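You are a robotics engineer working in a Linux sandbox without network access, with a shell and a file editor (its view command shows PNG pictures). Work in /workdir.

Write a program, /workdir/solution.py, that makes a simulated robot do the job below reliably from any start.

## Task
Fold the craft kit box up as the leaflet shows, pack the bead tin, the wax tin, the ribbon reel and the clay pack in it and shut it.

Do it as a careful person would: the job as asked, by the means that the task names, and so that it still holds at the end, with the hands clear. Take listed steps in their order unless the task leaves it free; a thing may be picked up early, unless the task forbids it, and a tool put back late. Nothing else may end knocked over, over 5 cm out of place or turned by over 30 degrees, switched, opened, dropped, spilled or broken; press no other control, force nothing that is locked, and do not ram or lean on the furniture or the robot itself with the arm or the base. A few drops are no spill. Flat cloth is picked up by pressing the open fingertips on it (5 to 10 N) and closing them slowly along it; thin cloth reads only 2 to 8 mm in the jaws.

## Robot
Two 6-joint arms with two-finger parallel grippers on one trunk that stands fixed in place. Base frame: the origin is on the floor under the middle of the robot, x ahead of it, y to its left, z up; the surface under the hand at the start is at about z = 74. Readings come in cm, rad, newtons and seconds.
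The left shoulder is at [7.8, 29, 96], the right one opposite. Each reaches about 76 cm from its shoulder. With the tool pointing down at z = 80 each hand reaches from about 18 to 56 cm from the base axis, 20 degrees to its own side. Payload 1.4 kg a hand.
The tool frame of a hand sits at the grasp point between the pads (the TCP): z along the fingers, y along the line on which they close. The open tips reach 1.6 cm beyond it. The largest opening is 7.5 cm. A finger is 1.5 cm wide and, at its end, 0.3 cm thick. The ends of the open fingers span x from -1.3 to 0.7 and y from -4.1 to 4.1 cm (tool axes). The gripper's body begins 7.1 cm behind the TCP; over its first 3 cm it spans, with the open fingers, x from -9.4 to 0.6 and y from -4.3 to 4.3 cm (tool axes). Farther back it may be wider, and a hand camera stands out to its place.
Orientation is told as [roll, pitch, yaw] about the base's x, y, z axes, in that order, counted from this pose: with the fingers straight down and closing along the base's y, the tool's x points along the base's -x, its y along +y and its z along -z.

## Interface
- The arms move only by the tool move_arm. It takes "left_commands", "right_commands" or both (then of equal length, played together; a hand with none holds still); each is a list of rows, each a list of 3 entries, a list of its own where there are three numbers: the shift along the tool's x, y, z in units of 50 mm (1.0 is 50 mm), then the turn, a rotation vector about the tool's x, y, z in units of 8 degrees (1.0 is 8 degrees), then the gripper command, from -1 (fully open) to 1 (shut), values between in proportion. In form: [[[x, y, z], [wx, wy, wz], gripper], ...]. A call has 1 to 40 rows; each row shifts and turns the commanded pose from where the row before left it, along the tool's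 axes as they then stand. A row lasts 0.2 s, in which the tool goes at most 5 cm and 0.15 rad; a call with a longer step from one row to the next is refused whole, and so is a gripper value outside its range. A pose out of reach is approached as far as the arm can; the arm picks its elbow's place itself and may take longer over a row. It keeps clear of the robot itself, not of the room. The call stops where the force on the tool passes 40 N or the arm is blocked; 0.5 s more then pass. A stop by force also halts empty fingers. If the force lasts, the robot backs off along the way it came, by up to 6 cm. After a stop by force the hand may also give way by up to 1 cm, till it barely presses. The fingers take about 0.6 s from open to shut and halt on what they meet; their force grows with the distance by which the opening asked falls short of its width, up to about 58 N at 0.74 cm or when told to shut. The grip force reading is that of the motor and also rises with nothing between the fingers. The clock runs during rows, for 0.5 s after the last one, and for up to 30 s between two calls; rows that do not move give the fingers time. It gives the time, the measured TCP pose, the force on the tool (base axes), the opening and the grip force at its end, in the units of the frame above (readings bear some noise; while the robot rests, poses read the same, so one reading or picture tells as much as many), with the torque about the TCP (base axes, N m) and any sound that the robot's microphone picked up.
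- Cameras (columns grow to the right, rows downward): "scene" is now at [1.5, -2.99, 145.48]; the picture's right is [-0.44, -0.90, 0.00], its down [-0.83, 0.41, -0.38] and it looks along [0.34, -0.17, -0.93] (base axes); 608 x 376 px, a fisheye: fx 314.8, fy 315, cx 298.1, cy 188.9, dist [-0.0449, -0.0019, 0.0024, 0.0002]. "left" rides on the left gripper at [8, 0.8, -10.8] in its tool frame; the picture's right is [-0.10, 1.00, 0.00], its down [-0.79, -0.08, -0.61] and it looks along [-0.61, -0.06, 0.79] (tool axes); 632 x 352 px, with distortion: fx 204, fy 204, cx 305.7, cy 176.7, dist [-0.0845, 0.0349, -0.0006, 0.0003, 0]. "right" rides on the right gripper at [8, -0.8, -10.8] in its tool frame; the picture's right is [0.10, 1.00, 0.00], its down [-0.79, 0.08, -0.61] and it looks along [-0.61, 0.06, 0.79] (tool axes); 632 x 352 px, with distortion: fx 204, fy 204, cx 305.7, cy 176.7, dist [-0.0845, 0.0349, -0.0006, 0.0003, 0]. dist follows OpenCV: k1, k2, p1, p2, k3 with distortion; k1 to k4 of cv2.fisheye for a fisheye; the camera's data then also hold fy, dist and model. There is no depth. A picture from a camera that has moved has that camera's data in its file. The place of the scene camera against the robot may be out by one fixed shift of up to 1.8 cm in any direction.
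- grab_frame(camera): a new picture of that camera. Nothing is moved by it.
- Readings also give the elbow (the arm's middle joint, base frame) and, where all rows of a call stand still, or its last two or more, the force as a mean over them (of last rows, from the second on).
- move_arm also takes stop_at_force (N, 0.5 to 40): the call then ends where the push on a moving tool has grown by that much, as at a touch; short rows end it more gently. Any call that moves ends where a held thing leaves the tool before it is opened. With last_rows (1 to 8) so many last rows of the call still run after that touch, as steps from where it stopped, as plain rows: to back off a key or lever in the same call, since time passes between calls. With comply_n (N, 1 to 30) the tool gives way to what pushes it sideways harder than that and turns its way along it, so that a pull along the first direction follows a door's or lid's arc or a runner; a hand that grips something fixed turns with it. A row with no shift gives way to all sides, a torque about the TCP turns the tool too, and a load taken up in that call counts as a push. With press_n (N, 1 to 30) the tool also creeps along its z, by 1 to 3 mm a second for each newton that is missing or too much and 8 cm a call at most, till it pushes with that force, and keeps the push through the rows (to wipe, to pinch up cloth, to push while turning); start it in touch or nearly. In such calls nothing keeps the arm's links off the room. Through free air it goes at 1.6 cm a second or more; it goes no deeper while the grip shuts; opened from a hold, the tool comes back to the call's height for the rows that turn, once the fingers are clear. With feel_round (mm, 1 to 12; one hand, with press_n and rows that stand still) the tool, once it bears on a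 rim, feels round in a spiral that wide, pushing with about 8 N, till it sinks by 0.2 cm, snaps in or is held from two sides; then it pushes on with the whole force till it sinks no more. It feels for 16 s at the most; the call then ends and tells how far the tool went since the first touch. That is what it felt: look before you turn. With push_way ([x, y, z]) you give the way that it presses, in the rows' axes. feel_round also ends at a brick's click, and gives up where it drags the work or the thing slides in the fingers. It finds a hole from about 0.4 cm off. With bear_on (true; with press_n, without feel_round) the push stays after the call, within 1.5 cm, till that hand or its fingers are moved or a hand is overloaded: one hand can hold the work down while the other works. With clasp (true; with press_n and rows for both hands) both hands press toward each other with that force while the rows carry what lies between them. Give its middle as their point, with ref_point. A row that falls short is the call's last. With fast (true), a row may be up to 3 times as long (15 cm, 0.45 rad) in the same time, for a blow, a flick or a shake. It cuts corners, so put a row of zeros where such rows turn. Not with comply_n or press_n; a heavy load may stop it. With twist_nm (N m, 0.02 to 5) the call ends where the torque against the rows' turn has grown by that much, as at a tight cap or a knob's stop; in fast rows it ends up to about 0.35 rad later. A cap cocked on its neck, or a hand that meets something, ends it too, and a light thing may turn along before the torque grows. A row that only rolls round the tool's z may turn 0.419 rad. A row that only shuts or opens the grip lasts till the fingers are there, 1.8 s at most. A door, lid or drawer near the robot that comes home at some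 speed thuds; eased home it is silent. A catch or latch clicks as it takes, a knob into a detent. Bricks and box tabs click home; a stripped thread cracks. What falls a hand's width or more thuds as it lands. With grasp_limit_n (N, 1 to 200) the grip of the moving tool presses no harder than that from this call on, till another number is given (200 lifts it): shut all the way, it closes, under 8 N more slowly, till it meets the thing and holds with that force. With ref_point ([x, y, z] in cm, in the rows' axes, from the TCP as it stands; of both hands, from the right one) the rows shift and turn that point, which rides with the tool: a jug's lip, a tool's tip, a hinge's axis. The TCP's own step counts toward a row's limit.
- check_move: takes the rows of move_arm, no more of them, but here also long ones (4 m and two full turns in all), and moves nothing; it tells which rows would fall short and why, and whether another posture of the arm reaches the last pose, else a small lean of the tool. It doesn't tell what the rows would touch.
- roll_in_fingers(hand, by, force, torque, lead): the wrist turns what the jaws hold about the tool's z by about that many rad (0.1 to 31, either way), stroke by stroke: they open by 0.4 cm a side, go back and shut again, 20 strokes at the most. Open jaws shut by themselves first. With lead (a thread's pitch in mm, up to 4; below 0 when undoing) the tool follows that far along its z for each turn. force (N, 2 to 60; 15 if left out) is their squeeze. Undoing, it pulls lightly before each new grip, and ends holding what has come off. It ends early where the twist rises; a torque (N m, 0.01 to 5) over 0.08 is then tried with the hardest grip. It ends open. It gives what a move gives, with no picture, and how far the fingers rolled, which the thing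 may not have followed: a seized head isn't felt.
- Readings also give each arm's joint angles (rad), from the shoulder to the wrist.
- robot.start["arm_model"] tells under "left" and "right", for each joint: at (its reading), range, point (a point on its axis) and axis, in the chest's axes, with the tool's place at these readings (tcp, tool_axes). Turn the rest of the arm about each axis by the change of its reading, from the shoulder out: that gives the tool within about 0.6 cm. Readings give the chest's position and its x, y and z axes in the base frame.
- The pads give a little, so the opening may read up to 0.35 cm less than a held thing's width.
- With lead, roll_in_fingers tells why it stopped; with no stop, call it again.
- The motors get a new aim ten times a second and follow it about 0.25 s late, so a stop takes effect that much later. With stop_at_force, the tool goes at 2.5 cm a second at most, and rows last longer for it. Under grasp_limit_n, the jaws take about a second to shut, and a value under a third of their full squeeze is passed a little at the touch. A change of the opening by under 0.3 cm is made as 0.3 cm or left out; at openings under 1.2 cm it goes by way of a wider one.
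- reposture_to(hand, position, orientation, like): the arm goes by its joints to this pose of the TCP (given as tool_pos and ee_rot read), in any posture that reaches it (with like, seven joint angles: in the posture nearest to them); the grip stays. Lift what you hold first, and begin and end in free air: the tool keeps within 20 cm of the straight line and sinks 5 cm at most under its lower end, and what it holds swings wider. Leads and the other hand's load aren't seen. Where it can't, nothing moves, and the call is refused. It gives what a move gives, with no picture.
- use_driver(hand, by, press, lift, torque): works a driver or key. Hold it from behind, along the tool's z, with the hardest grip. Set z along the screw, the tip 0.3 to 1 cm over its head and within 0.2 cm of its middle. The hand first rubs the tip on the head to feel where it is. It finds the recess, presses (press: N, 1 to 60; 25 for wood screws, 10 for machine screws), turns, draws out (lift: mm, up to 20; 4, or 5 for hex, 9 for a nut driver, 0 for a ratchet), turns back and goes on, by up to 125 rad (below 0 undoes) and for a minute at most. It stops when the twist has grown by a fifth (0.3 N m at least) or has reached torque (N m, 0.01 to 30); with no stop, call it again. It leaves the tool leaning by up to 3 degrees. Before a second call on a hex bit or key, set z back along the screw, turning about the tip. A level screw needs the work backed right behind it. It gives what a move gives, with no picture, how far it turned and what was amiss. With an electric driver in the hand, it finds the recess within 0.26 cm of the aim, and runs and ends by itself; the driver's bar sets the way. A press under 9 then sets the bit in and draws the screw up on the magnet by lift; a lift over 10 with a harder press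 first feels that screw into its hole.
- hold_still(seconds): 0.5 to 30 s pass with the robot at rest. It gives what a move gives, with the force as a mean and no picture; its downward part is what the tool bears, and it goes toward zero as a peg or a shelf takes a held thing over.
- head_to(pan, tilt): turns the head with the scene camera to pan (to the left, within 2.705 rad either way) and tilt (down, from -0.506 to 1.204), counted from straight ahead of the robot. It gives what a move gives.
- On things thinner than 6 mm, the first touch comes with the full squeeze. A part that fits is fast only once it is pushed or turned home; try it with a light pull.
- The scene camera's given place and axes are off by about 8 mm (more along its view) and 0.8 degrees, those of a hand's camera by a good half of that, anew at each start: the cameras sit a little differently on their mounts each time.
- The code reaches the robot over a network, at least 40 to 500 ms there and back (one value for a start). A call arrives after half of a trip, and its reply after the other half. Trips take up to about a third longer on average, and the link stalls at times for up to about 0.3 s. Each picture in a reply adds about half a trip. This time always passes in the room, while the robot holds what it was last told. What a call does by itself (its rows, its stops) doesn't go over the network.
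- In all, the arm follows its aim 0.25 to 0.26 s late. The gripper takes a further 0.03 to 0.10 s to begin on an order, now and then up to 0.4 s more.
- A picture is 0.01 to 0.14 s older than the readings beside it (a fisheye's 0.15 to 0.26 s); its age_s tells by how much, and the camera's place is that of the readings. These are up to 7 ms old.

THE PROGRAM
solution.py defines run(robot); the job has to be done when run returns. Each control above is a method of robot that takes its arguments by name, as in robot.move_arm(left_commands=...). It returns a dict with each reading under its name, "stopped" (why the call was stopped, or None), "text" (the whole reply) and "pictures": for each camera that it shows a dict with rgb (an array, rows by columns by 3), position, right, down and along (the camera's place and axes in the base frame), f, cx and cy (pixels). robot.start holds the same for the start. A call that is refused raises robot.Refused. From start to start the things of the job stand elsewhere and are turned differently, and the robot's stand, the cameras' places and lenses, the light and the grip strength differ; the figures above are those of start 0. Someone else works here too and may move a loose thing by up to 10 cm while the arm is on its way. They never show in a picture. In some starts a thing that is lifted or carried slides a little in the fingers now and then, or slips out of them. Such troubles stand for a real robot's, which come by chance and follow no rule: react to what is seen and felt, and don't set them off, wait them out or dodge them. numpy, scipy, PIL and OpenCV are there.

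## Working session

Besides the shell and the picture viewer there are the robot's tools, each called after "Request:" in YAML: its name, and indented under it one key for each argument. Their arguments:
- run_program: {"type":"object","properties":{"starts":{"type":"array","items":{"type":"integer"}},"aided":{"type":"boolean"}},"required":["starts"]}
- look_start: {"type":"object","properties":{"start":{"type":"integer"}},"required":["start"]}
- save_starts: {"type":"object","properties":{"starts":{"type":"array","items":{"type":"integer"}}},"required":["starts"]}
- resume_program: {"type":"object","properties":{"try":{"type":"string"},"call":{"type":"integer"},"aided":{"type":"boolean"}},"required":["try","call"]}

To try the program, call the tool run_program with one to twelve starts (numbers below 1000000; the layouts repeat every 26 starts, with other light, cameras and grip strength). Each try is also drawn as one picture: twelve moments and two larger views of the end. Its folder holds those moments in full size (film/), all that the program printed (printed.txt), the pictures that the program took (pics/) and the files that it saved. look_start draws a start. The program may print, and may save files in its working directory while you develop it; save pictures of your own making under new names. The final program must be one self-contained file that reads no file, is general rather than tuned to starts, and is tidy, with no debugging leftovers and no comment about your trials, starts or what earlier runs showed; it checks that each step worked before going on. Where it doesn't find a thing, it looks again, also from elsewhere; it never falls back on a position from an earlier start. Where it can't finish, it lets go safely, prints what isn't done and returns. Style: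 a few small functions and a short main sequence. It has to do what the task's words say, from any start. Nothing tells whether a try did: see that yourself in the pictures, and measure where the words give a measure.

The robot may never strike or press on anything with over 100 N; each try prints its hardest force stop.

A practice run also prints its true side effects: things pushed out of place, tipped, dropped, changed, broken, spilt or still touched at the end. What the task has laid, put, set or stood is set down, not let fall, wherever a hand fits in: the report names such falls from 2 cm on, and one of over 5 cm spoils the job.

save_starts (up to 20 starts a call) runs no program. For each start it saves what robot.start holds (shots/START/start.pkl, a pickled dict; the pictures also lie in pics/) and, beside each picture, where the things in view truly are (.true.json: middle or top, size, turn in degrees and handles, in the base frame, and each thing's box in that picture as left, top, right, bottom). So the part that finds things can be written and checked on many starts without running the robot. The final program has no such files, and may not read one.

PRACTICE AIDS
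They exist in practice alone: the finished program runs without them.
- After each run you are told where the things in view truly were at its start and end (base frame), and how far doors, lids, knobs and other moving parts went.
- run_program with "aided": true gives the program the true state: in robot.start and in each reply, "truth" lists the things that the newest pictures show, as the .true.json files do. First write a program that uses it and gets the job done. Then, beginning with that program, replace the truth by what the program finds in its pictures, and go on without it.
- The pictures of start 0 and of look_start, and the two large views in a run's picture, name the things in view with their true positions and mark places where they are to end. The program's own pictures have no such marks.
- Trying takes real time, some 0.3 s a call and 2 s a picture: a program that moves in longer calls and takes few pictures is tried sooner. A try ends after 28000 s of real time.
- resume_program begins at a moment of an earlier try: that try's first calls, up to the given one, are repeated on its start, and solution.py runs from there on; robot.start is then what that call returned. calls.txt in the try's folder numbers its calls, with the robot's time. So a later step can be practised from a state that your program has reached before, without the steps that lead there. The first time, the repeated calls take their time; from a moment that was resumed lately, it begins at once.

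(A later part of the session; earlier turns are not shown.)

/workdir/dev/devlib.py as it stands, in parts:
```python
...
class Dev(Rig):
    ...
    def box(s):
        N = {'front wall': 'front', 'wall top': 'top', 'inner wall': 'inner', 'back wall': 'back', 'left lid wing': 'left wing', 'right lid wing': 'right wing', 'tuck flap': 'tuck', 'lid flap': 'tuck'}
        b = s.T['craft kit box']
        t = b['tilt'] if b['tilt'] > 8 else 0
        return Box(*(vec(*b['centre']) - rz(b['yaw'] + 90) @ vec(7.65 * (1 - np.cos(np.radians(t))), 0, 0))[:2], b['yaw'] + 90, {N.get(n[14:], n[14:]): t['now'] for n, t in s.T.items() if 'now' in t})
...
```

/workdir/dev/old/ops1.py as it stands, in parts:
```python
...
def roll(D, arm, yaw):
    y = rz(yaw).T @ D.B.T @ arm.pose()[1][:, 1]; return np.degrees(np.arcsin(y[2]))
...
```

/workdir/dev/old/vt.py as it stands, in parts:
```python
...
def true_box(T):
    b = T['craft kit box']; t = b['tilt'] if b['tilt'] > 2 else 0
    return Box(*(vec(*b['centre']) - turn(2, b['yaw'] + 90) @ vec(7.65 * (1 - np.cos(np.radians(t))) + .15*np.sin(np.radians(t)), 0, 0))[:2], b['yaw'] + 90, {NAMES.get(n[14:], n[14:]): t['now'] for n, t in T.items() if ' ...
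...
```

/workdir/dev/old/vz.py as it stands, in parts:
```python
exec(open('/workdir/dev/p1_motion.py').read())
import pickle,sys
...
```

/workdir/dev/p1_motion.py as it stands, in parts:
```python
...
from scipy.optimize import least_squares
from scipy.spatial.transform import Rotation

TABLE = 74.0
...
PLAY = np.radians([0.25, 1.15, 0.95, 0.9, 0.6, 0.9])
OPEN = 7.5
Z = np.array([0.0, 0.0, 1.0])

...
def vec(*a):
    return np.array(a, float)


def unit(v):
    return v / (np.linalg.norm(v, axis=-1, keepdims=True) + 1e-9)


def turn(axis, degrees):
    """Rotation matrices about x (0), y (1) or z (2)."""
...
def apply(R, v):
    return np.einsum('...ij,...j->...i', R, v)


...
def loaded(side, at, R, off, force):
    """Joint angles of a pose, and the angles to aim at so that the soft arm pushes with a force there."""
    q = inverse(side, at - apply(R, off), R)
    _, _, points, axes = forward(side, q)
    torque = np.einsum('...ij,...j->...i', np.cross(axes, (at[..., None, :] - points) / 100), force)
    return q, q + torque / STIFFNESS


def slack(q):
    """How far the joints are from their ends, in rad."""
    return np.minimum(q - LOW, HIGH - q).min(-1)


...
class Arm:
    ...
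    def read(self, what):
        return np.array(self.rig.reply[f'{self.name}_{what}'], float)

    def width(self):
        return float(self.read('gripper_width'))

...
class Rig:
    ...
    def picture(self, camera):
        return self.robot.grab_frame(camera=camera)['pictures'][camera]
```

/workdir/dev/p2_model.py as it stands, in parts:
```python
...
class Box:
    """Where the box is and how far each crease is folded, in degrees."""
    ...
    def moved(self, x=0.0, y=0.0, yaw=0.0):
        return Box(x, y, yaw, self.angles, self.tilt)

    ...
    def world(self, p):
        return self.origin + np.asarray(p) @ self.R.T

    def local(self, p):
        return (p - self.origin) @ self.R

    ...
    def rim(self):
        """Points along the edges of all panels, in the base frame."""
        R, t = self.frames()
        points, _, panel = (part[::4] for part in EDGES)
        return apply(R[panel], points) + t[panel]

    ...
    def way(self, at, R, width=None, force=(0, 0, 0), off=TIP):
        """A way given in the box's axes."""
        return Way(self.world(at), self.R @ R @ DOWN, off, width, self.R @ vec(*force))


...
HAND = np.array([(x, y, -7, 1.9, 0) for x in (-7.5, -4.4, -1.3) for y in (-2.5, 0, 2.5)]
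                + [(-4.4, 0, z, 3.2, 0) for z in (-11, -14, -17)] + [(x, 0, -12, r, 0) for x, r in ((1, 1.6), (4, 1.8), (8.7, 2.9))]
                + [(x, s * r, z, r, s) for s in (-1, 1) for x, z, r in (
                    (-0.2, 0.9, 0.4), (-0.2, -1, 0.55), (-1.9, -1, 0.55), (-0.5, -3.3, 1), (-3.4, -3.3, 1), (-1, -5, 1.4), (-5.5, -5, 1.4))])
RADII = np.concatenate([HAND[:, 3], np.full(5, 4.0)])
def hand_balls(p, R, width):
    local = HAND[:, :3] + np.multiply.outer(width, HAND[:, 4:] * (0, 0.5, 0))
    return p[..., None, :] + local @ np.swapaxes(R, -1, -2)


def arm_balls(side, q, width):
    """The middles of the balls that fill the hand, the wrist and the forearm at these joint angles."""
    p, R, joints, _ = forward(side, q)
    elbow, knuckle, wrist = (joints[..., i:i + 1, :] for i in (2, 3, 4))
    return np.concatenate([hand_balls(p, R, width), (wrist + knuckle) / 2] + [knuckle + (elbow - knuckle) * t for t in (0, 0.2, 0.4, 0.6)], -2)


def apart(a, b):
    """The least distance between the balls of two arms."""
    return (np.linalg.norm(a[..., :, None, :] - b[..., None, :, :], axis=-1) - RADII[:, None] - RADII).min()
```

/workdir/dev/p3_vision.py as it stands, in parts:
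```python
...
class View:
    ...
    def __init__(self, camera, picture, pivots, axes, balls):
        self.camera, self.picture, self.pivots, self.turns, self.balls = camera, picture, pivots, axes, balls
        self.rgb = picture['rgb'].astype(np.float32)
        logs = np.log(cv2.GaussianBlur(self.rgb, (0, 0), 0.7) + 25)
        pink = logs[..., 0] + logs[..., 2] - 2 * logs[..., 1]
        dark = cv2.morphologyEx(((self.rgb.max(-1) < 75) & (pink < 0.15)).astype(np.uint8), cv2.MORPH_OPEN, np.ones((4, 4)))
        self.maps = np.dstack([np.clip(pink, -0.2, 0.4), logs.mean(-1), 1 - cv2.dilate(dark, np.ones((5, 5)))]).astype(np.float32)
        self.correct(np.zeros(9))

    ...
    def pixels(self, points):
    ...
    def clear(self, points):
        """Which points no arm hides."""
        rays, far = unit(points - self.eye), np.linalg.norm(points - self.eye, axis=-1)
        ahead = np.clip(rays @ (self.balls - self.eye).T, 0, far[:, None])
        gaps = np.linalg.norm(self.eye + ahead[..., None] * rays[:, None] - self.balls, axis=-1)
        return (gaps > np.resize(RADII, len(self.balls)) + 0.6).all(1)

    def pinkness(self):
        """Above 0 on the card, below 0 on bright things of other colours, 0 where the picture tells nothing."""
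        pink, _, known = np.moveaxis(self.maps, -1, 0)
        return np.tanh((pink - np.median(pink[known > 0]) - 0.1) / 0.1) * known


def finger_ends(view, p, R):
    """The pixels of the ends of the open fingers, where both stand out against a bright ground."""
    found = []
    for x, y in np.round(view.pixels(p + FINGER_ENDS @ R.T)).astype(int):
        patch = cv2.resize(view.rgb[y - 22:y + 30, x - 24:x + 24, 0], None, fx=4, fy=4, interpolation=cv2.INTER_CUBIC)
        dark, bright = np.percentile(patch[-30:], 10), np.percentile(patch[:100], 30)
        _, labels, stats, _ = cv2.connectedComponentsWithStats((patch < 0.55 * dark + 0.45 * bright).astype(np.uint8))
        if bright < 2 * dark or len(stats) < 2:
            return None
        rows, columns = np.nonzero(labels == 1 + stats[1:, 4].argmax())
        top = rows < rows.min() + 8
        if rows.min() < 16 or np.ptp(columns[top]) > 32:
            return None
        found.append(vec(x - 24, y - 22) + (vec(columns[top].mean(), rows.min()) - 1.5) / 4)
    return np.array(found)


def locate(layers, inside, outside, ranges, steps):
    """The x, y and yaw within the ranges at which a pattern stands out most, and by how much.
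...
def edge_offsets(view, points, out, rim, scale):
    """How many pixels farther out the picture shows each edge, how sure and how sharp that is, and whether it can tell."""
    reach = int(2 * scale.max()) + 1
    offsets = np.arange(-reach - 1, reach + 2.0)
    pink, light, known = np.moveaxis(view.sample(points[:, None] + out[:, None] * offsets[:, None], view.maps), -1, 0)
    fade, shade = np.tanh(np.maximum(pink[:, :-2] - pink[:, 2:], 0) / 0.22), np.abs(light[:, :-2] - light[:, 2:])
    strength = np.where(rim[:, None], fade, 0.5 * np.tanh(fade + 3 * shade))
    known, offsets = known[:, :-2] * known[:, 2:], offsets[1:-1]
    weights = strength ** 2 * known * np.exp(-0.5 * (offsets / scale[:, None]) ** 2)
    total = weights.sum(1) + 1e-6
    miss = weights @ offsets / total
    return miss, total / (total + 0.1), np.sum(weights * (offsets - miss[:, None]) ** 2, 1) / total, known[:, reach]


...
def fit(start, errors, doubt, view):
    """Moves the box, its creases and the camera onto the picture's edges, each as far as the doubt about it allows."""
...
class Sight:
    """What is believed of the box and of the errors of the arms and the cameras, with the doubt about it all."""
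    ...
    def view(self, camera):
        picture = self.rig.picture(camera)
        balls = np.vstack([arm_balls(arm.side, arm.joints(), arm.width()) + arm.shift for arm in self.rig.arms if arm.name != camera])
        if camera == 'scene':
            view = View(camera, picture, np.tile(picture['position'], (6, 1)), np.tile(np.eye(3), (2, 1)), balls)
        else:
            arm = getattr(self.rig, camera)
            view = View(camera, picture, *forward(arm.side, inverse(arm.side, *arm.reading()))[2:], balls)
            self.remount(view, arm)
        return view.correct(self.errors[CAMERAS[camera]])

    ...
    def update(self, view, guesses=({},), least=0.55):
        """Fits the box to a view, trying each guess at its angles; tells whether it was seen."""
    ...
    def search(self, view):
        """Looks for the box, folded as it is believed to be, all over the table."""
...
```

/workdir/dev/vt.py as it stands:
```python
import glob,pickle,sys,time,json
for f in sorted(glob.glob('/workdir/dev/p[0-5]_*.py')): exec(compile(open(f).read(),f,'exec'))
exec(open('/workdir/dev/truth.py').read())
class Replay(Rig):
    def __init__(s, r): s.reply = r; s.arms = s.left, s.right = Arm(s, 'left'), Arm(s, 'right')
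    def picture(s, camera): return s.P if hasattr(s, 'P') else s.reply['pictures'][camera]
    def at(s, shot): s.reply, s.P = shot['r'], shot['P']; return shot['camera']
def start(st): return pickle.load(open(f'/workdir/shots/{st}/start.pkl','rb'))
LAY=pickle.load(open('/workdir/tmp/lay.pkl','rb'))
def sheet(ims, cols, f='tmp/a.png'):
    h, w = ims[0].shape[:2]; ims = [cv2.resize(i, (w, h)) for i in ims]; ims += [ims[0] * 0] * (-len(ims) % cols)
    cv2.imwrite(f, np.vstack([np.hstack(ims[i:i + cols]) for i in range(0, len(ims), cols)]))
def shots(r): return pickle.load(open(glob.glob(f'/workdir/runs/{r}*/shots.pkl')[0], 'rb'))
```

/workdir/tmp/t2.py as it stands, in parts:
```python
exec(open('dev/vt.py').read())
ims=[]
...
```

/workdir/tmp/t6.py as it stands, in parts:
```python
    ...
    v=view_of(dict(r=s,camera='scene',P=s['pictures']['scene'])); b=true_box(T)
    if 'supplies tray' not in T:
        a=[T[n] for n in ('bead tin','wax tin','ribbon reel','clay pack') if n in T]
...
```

View /workdir/tmp/a.png

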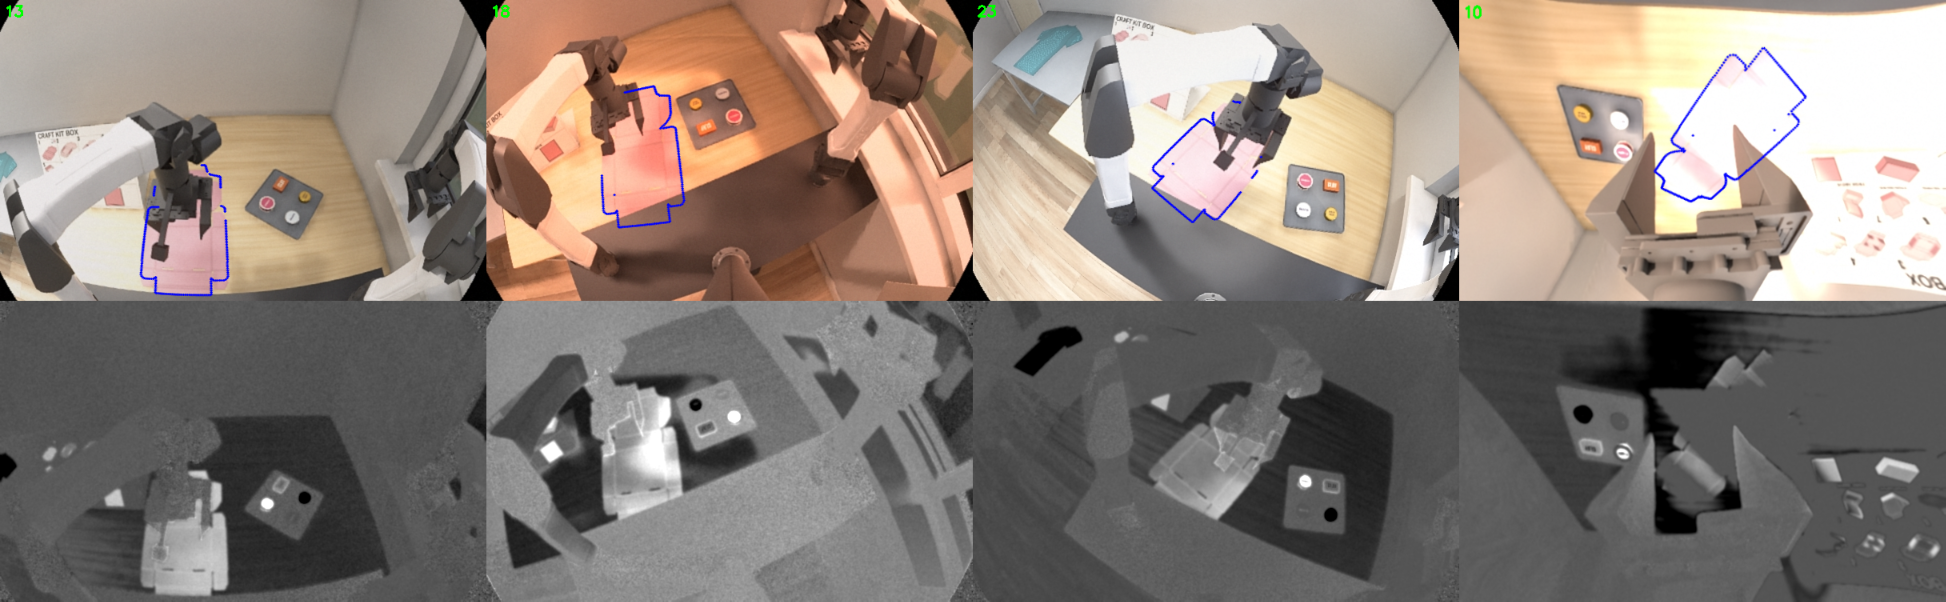

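```bash
cd /workdir; python3 - <<'E'
s=open('dev/p3_vision.py').read()
s=s.replace('''        dark = cv2.morphologyEx(((self.rgb.max(-1) < 75) & (pink < 0.15)).astype(np.uint8), cv2.MORPH_OPEN, np.ones((4, 4)))
        self.maps = np.dstack([np.clip(pink, -0.2, 0.4), logs.mean(-1), 1 - cv2.dilate(dark, np.ones((5, 5)))]).astype(np.float32)
''','''        black, white = (cv2.morphologyEx(mask.astype(np.uint8), cv2.MORPH_OPEN, np.ones((4, 4)))
                        for mask in ((self.rgb.max(-1) < 75) & (pink < 0.15), self.rgb.min(-1) > 249))
        known = (1 - cv2.dilate(black, np.ones((5, 5)))) * (1 - cv2.erode(white, np.ones((5, 5))))
        self.maps = np.dstack([np.clip(pink, -0.2, 0.4), logs.mean(-1), known]).astype(np.float32)
''')
s=s.replace('''        """Which points no arm hides."""
        rays, far = unit(points - self.eye), np.linalg.norm(points - self.eye, axis=-1)
        ahead = np.clip(rays @ (self.balls - self.eye).T, 0, far[:, None])
        gaps = np.linalg.norm(self.eye + ahead[..., None] * rays[:, None] - self.balls, axis=-1)
        return (gaps > np.resize(RADII, len(self.balls)) + 0.6).all(1)
''','''        """Which points neither an arm nor the arms' mount hides."""
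        rays, far = unit(points - self.eye), np.linalg.norm(points - self.eye, axis=-1)
        ahead = np.clip(rays @ (self.balls - self.eye).T, 0, far[:, None])
        gaps = np.linalg.norm(self.eye + ahead[..., None] * rays[:, None] - self.balls, axis=-1)
        radii = np.tile(RADII, 2) + 0.4
        behind = self.eye[0] + rays[:, 0] * (MOUNT[1] - self.eye[2]) / np.minimum(rays[:, 2], -1e-3) < MOUNT[0]
        return (gaps > radii)[:, np.linalg.norm(self.balls - self.eye, axis=-1) > 7.5].all(1) & ~(behind & (self.eye[2] > MOUNT[1]))
''')
s=s.replace("fade, shade = np.tanh(np.maximum(pink[:, :-2] - pink[:, 2:], 0) / 0.22), np.abs(light[:, :-2] - light[:, 2:])",
"""usual = np.interp(light[:, 1:-1], (5.25, 5.55), (0.2, 0.08))
    fade, shade = np.tanh(np.maximum(pink[:, :-2] - pink[:, 2:], 0) / usual), np.abs(light[:, :-2] - light[:, 2:])""")
s=s.replace(" for arm in self.rig.arms if arm.name != camera])"," for arm in self.rig.arms])")
s=s.replace("if bright < 2 * dark or","if bright < dark + 40 or")
open('dev/p3_vision.py','w').write(s)
s=open('dev/p1_motion.py').read()
s=s.replace("OPEN = 7.5\n","MOUNT = 17.5, 88.0\nOPEN = 7.5\n")
open('dev/p1_motion.py','w').write(s)
E
cat > dev/p4_planning.py <<'E'


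# ---------------------------------------------------------------- the room and the planner

def square(half, z):
    return np.array([(s * half, t * half, z) for s, t in ((1, 1), (1, -1), (-1, -1), (-1, 1))])


def put(place, points):
    return points @ turn(2, place[2]).T + vec(*place[:2], 0)


def within(place, points):
    return (points - vec(*place[:2], TABLE)) @ turn(2, place[2])


def find_tray(view):
    """The tray is a dark square with the bright table all round it."""
    ring = lambda half: np.array([a + (b - a) * t for a, b in zip(square(half, TABLE + 0.5), np.roll(square(half, TABLE + 0.5), 1, 0))
                                  for t in np.arange(0, 1, 0.2)])
    light = view.maps[..., 1]
    place, contrast = locate([(view, np.minimum(light.max() - light, 1))], np.vstack([ring(9.3), ring(9.3) * (0, 1, 1)]), ring(11.7),
                             [(25, 75), (-45, 20), (0, 89)], (1.5, 1.5, 9))
    return place if contrast > 0.2 else None


def find_leaflet(views):
    """The leaflet leans back and bears rows of pink drawings."""
    face = lambda spots: np.array([(0.45 * up - 9.65, left, TABLE + 0.89 * up) for left, up in spots])
    drawings = [*product((-15.6, -5.2, 5.2, 15.6), (14.5, 23)), *product((-12, -9, 9, 12), (4, 7))]
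    paper = [*product((-20.3, -10.4, 0, 10.4, 20.3), (14.5, 23)), *product((-19, -4, 0, 4, 19), (3, 8)), *product((-15.6, -5.2, 5.2, 15.6), (10.2, 19))]
    layers = [(view, np.maximum(view.pinkness(), -0.5)) for view in views]
    place, contrast = locate(layers, face(drawings), face(paper), [(5, 70), (40, 75), (-40, 90)], (2, 2, 5))
    return place if contrast > 0.3 else None


class Room:
    """What the hands and the box have to keep clear of, and the part of the table that is sure to be there."""

    def __init__(self, tray, leaflet, blank):
        self.tray, self.leaflet = tray, leaflet
        corners = put(tray, square(10.5, 0))
        known = np.vstack([corners, put(leaflet, square(1, 0) * (9.6, 21, 0)), blank.world(square(11, 0))])
        hull = ConvexHull(np.vstack([known, known + turn(2, leaflet[2]) @ vec(20, 0, 0)])[:, :2])
        self.table, self.wall = hull.equations, min(corners[:, 1].min() - 3, -39)

    def clearance(self, points, tray=True):
        """How far points are from where they must not be."""
        x, y, z = np.moveaxis(points, -1, 0)
        mount = np.hypot(np.maximum(x - MOUNT[0], 0), np.maximum(np.abs(z - MOUNT[1] + 2) - 2, 0)) - 3
        a, b, c = np.moveaxis(within(self.leaflet, points), -1, 0)
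        leaflet = np.max([0.89 * (-9.65 - a) + 0.45 * c, a - 11, np.abs(b) - 21, c - 26.5], 0) - 2.5
        a, b, c = np.moveaxis(np.abs(within(self.tray, points)), -1, 0)
        supplies = np.max([a - 10.5, b - 10.5, c - 2.2], 0) - 1
        return np.min([mount, leaflet, y - self.wall] + [supplies] * tray, 0)

    def strain(self, rim):
        """How badly a box with this rim is placed: too near to something, or far over the table's edge."""
        beyond = (rim[..., :2] @ self.table[:, :2].T + self.table[:, 2]).max(-1)
        return np.maximum(-self.clearance(rim).min(-1), 0) + np.maximum(np.where(rim[..., 2] < TABLE + 1, beyond, 0).max(-1) - 7, 0)


def carried(way, box, goal):
    return way._replace(at=goal.world(box.local(way.at)), R=goal.R @ box.R.T @ way.R, force=goal.R @ box.R.T @ way.force)


class Plan(namedtuple('Plan', 'cost arm ways notes balls')):
    """One hand's ways for a box at the origin."""

    def at(self, box):
        return [carried(way, Box(0, 0, 0), Box(box.x, box.y, box.yaw)) for way in self.ways]


class Moves:
    """The alternatives for one hand's part in a step: (cost, ways, notes) for a box at the origin."""

    def __init__(self, options, avoid=None, tray=True):
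        costs, self.ways, self.notes = zip(*options)
        self.at, self.R, self.off, self.width, self.force = (np.array([[way[i] for way in ways] for ways in self.ways]) for i in range(5))
        balls = hand_balls(self.at - apply(self.R, self.off), self.R, self.width)
        low = (balls[..., 2] - HAND[:, 3] - TABLE)[..., HAND[:, 3] > 0.9].min((1, 2))
        self.costs, self.tray = costs + 15 * np.maximum(1.5 - low, 0), tray
        if avoid:
            self.costs += 30 * np.maximum(0.5 - (avoid(balls) - HAND[:, 3]).min((1, 2)), 0)

    def plans(self, arm, box, room, count=6):
        """The best few for an arm, given its joints' ranges and the room."""
        R = turn(2, box.yaw)
        q, aim = loaded(arm.side, self.at @ R.T + vec(box.x, box.y, 0), R @ self.R, self.off, self.force @ R.T)
        spare = np.minimum(slack(q), slack(aim)).min(1)
        costs = self.costs + 300 * np.maximum(0.2 - spare, 0) + 1000 * (spare < 0.03)
        likely = np.argsort(costs)[:8 * count]
        balls = arm_balls(arm.side, q[likely], self.width[likely])
        costs = costs[likely] + 20 * np.maximum((RADII - room.clearance(balls, self.tray)).max((1, 2)), 0)
        return [Plan(costs[i], arm, self.ways[likely[i]], self.notes[likely[i]], balls[i]) for i in np.argsort(costs)[:count]]


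def share_out(rig, room, box, parts):
    """The cheapest plans for one hand's part, or for two hands' parts side by side, and their cost."""
    ranked = [[plan for arm in rig.arms for plan in part.plans(arm, box, room)] for part in parts]
    best = np.inf, None
    for plans in sorted(product(*ranked), key=lambda plans: sum(plan.cost for plan in plans)):
        cost = sum(plan.cost for plan in plans)
        if cost < best[0] and len({plan.arm for plan in plans}) == len(plans):
            if len(plans) == 2:
                cost += 15 * max(3.5 - apart(plans[0].balls[-1], plans[1].balls), 0)
            best = min(best, (cost, plans), key=lambda option: option[0])
    return best


def blend(a, b, t):
    return a.moved(a.x + (b.x - a.x) * t, a.y + (b.y - a.y) * t, a.yaw + (b.yaw - a.yaw) * t)


def places(room, box, shapes=()):
    """Places to which the box could be slid, cheapest first; shapes are what it is to be folded into there."""
    grid = np.array(list(product(np.arange(19, 56, 3.0), np.arange(-3, 31, 3.0), box.yaw + np.arange(-60, 61, 10))))
    now = vec(box.x, box.y, box.yaw)
    costs = 6 + np.linalg.norm((grid - now) * (0.25, 0.25, 0.1), axis=1)
    for t, shape in [(0.3, box), (0.6, box), (1, box)] + [(1, shape) for shape in shapes]:
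        there = now + (grid - now) * t
        strain = room.strain(shape.moved().rim()[::2] @ turn(2, -there[:, 2]) + np.pad(there[:, None, :2], ((0, 0), (0, 0), (0, 1))))
        costs += 20 * np.maximum(strain - (t < 1) * room.strain(box.rim()), 0)
    return [(costs[i], box.moved(*grid[i])) for i in np.argsort(costs) if costs[i] < 40]
E
sed -i 's/^from scipy.spatial.transform import Rotation/from scipy.spatial import ConvexHull\nfrom scipy.spatial.transform import Rotation/' dev/p1_motion.py
cat > tmp/t1.py <<'E'
exec(open('dev/vt.py').read())
ims=[]
for st in range(26):
    rig=Replay(start(st)); S=Sight(rig); v=S.view('scene'); ok=S.search(v); b=true_box(LAY[st]); o=[st,ok,'%.2f'%S.fit.share]
    for c in ('right','left'): h=S.view(c); o+=[S.update(h),'%.2f'%S.fit.share]
    v=S.view('scene'); t=find_tray(v); T=LAY[st]['supplies tray']; l=find_leaflet([v,h])
    print(*o,len(S.fingers['left']),t is not None and vec(*(t[:2]-T['centre'][:2]),(t[2]-T['yaw']+45)%90-45),l)
    im=v.picture['rgb'][...,::-1].copy()
    if l is not None: cv2.polylines(im,[v.pixels(put(l,np.array([[-9.65,21,74],[-9.65,-21,74],[3.7,-21,100.5],[3.7,21,100.5]]))).astype(np.int32)],True,(255,0,0),2)
    cv2.putText(im,str(st),(5,30),0,1,(0,255,0),2); ims.append(cv2.resize(im[:,:376],(260,260)))
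sheet(ims,7)
E
python3 tmp/t1.py
```

```text
0 True 1.00 True 0.99 True 1.00 1 [  9.5 -10.2  13.5] [50.6 59.1 -6.2]
1 True 1.00 True 0.99 True 1.00 1 [ -4.4  20.1 -37.1] [20.  57.2 43.1]
2 True 0.99 True 0.99 True 1.00 1 [12.  37.3  7.1] [50.9 49.4  0.6]
3 True 1.00 True 1.00 True 1.00 1 [ 0.7  1.  -0.3] [44.4 47.1 27.5]
4 True 0.99 True 0.99 True 0.99 1 [18.1 -8.6 22.4] [54.2 60.1 -0.9]
5 True 1.00 True 0.99 True 1.00 1 [19.5 39.1  0.6] [56.5 59.4 -3.4]
6 True 0.97 True 1.00 True 1.00 1 [-37.6  -6.7 -14.6] [13.5 65.2 35. ]
7 True 0.99 True 0.99 True 1.00 0 [ 15.5  30.6 -36.6] [54.8 56.5  6.2]
8 True 0.96 True 0.96 True 1.00 1 [-0.4 32.2 37.4] [59.6 57.  -6.6]
9 True 0.91 True 0.99 True 1.00 1 [ 16.3  27.2 -37.1] [59.2 38.4 12.8]
10 True 0.95 True 0.99 True 0.93 1 [16.4 33.2 26.6] [56.1 59.  -4.1]
11 True 1.00 True 0.91 True 0.98 1 [-10.5  -0.7  -3. ] [56.8 58.9 -2.2]
12 True 1.00 True 0.99 True 1.00 1 [19.7 30.4 31.2] [ 54.5  50.  -18.8]
13 True 0.86 True 0.98 True 1.00 1 [ 2.5 37.1 35.6] [56.8 47.6 -4.7]
14 True 0.98 True 1.00 True 1.00 1 [-37.6 -11.3 -15.2] [18.1 59.  57.2]
15 True 0.96 True 0.85 True 0.91 1 [ 0.7 -0.1 -0.4] [19.6 58.5 52.5]
16 True 1.00 True 1.00 True 0.99 1 [ 6.2 40.6 -1.1] [53.9 58.6  8.8]
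17 True 0.99 True 0.99 True 0.99 1 [ 2.4 37.3 -5.9] [64.5 49.1  3.1]
18 True 0.93 True 0.99 True 1.00 1 [19.3 31.3 -3.5] [58.1 53.6 -1.9]
19 True 0.93 True 1.00 True 0.99 1 [  7.1  30.7 -15.1] [ 65.9  58.1 -14.7]
20 True 0.99 True 0.96 True 1.00 1 [-40.2 -18.1 -29.1] [19.6 55.4 31.2]
21 True 0.99 True 1.00 True 1.00 1 [ 11.8 -27.2  23.4] [23.  59.5 45. ]
22 True 1.00 True 0.99 True 1.00 1 [ 2.6 30.2 40.4] [ 53.8  46.9 -10.9]
23 True 0.90 True 0.99 True 0.97 1 [ 19.   28.4 -10.4] [53.8 54.2 -8.4]
24 True 0.96 True 0.98 True 1.00 1 [18.8 34.5  3.1] [60.5 56.6  5.6]
25 True 1.00 True 1.00 True 0.99 1 [ 19.8  -6.7 -23.9] [57.5 58.9  1.9]
```

View /workdir/tmp/a.png

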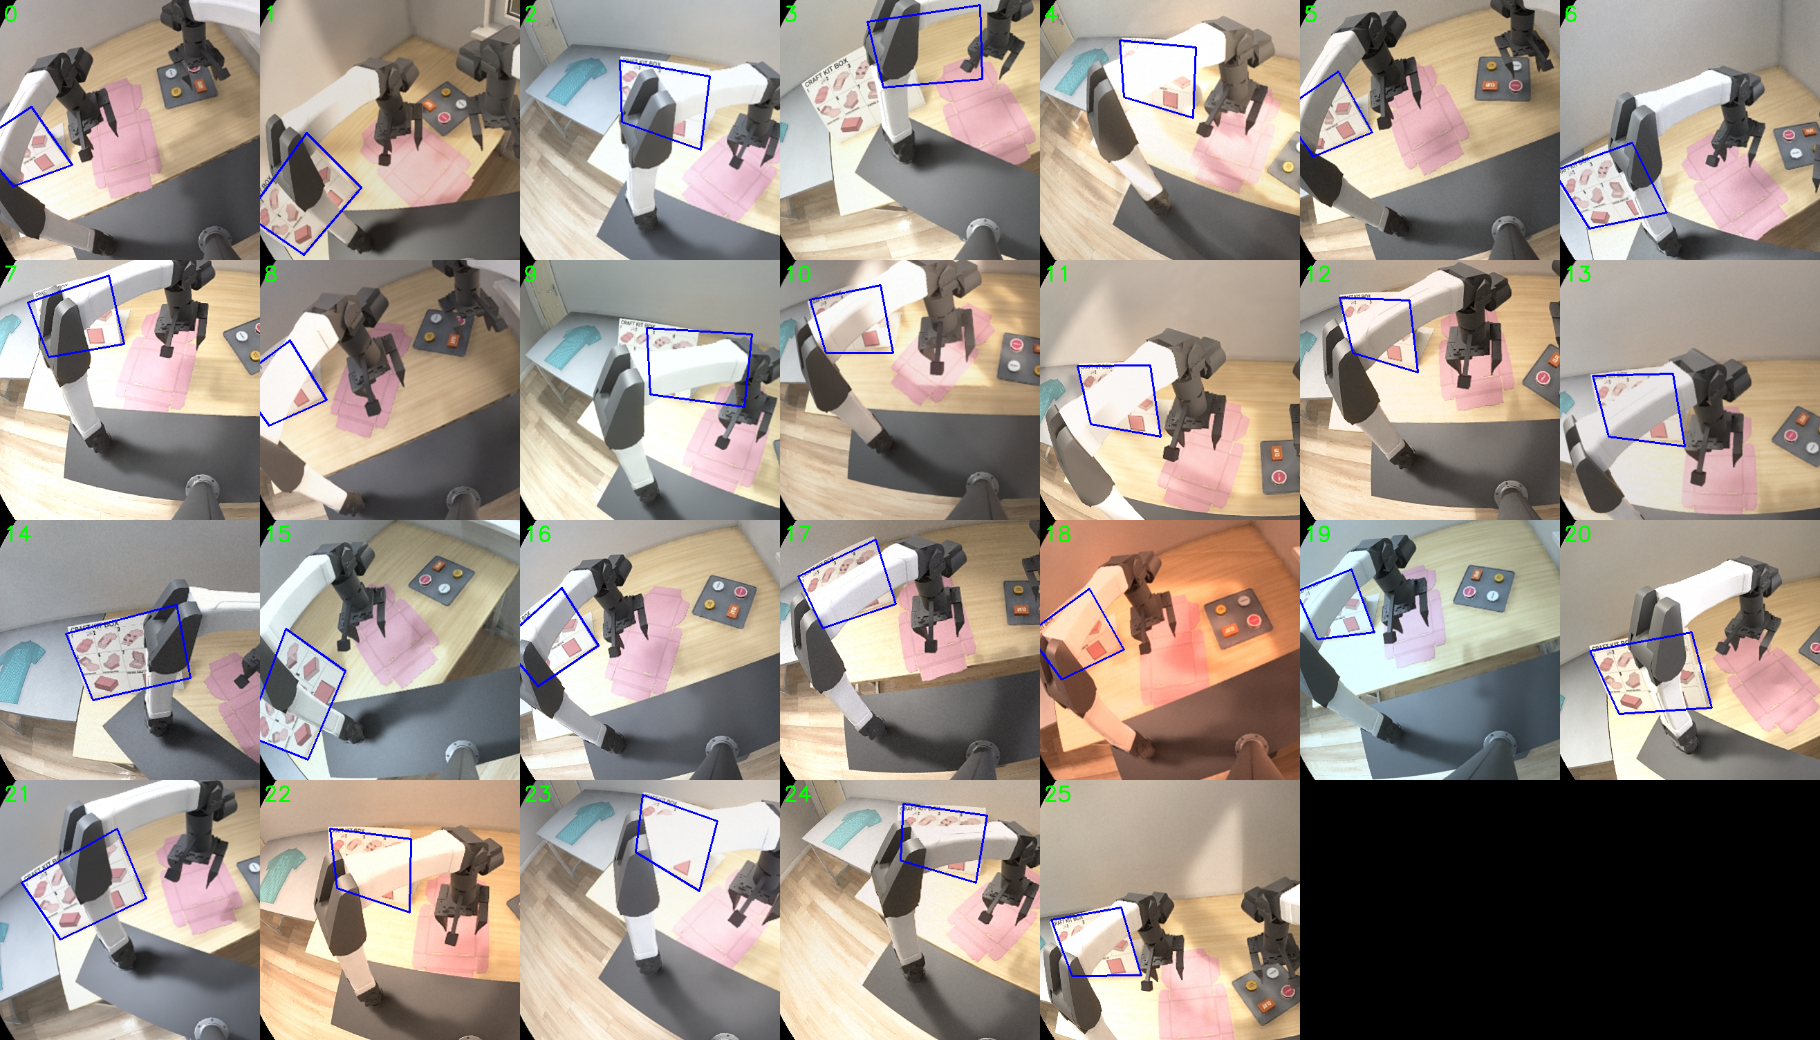

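```bash
cd /workdir; python3 - <<'E'
s=open('dev/p3_vision.py').read()
s=s.replace('''    def pinkness(self):''','''    def unhidden(self, *things):
        """1 in the pixels that show neither an arm nor one of these sets of points."""
        mask = np.ones(self.rgb.shape[:2], np.float32)
        sizes = self.picture['f'] * (np.tile(RADII, 2) + 1.2) / np.linalg.norm(self.balls - self.eye, axis=-1)
        for (x, y), size in zip(self.pixels(self.balls).astype(int).tolist(), sizes):
            if size < 65:
                cv2.circle(mask, (x, y), int(size), 0, -1)
        for points in things:
            cv2.fillConvexPoly(mask, cv2.convexHull(self.pixels(points).astype(np.int32)), 0)
        return mask

    def pinkness(self):''')
s=s.replace("return np.tanh((pink - np.median(pink[known > 0]) - 0.1) / 0.1) * known","return np.tanh((pink - float(np.median(pink[known > 0])) - 0.1) / 0.1) * known")
open('dev/p3_vision.py','w').write(s)
s=open('dev/p4_planning.py').read()
old=s[s.index("    light = view.maps[..., 1]"):s.index("def find_leaflet")]
s=s.replace(old,'''    light = view.maps[..., 1]
    dark = np.clip(float(np.percentile(light, 70)) - 0.25 - light, -0.25, 0.25) * view.unhidden()
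    place, contrast = locate([(view, dark)], ring(9.3), ring(11.7), [(25, 75), (-42, 20), (0, 89)], (1.5, 1.5, 9))
    print(round(contrast,2),end=' ')
    return place if contrast > 0.25 else None


''')
s=s.replace("def find_leaflet(views):","def find_leaflet(views, blank):").replace("np.maximum(view.pinkness(), -0.5))","np.maximum(view.pinkness(), -0.5) * view.unhidden(blank.rim()))")
s=s.replace("    return place if contrast > 0.3 else None","    print(round(contrast,2),end=' ')\n    return place if contrast > 0.3 else None")
open('dev/p4_planning.py','w').write(s)
E
sed -i 's/find_leaflet(\[v,h\])/find_leaflet([v,h],S.box)/; s/^    print(\*o,len(S.fingers\[.left.\]),/    print(st,/' tmp/t1.py; echo "    pass" > /dev/null; python3 tmp/t1.py
```

```text
0.22 1.24 0 False [49.8 59.1 -3.1]
0.19 0.96 1 False [20.  57.2 43.1]
0.34 0.85 2 [ 0.4 -1.3 -0.2] [50.8 49.5  0. ]
0.27 0.66 3 [0.5 1.  0.8] [18.1 59.  49.4]
0.13 0.95 4 False [53.8 59.8 -1.9]
0.24 1.46 5 False [55.6 58.8 -4.1]
0.25 0.79 6 [0.  0.9 0. ] [13.5 65.2 35. ]
0.31 0.75 7 [ 1.2  0.5 -2.3] [ 57.6  55.1 -11.2]
0.2 0.99 8 False [59.6 57.  -6.6]
0.3 0.65 9 [ 2.  -1.1 -0.5] [57.6 58.8  2.8]
0.26 0.62 10 [ 0.7  0.6 -2.7] [56.  59.  -4.7]
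0.28 1.16 11 [-1.  -0.7 -0.8] [56.  57.4 -5.6]
0.24 1.23 12 False [ 55.1  50.2 -17.8]
0.34 1.15 13 [ 0.9  1.  -0.4] [56.5 48.1 -7.5]
0.18 0.84 14 False [18.1 59.  57.2]
0.32 1.39 15 [-0.5 -0.7  0.1] [19.6 58.5 52.5]
0.37 0.77 16 [ 1.1  0.6 -0.5] [56.1 38.8  0.6]
0.25 1.33 17 [-0.2  0.3 -2.6] [65.9 49.9  4.4]
0.27 0.87 18 [ 2.2 -1.6  1. ] [57.4 52.9 -2.5]
0.35 1.08 19 [ 2.2  0.5 -0.5] [ 66.2  58.6 -15. ]
0.28 0.85 20 [ 0.6 -0.1 -0.4] [19.6 55.4 31.2]
0.22 1.41 21 False [22.8 59.1 43.1]
0.29 1.11 22 [-0.2  0.2 -0.1] [ 54.1  47.  -11.2]
0.3 1.1 23 [ 1.1 -1.1 -0.8] [53.8 54.2 -8.4]
0.35 1.1 24 [ 1.7  1.  -0.3] [62.6 57.6 14.4]
0.15 0.94 25 False [57.2 59.   0.6]
```

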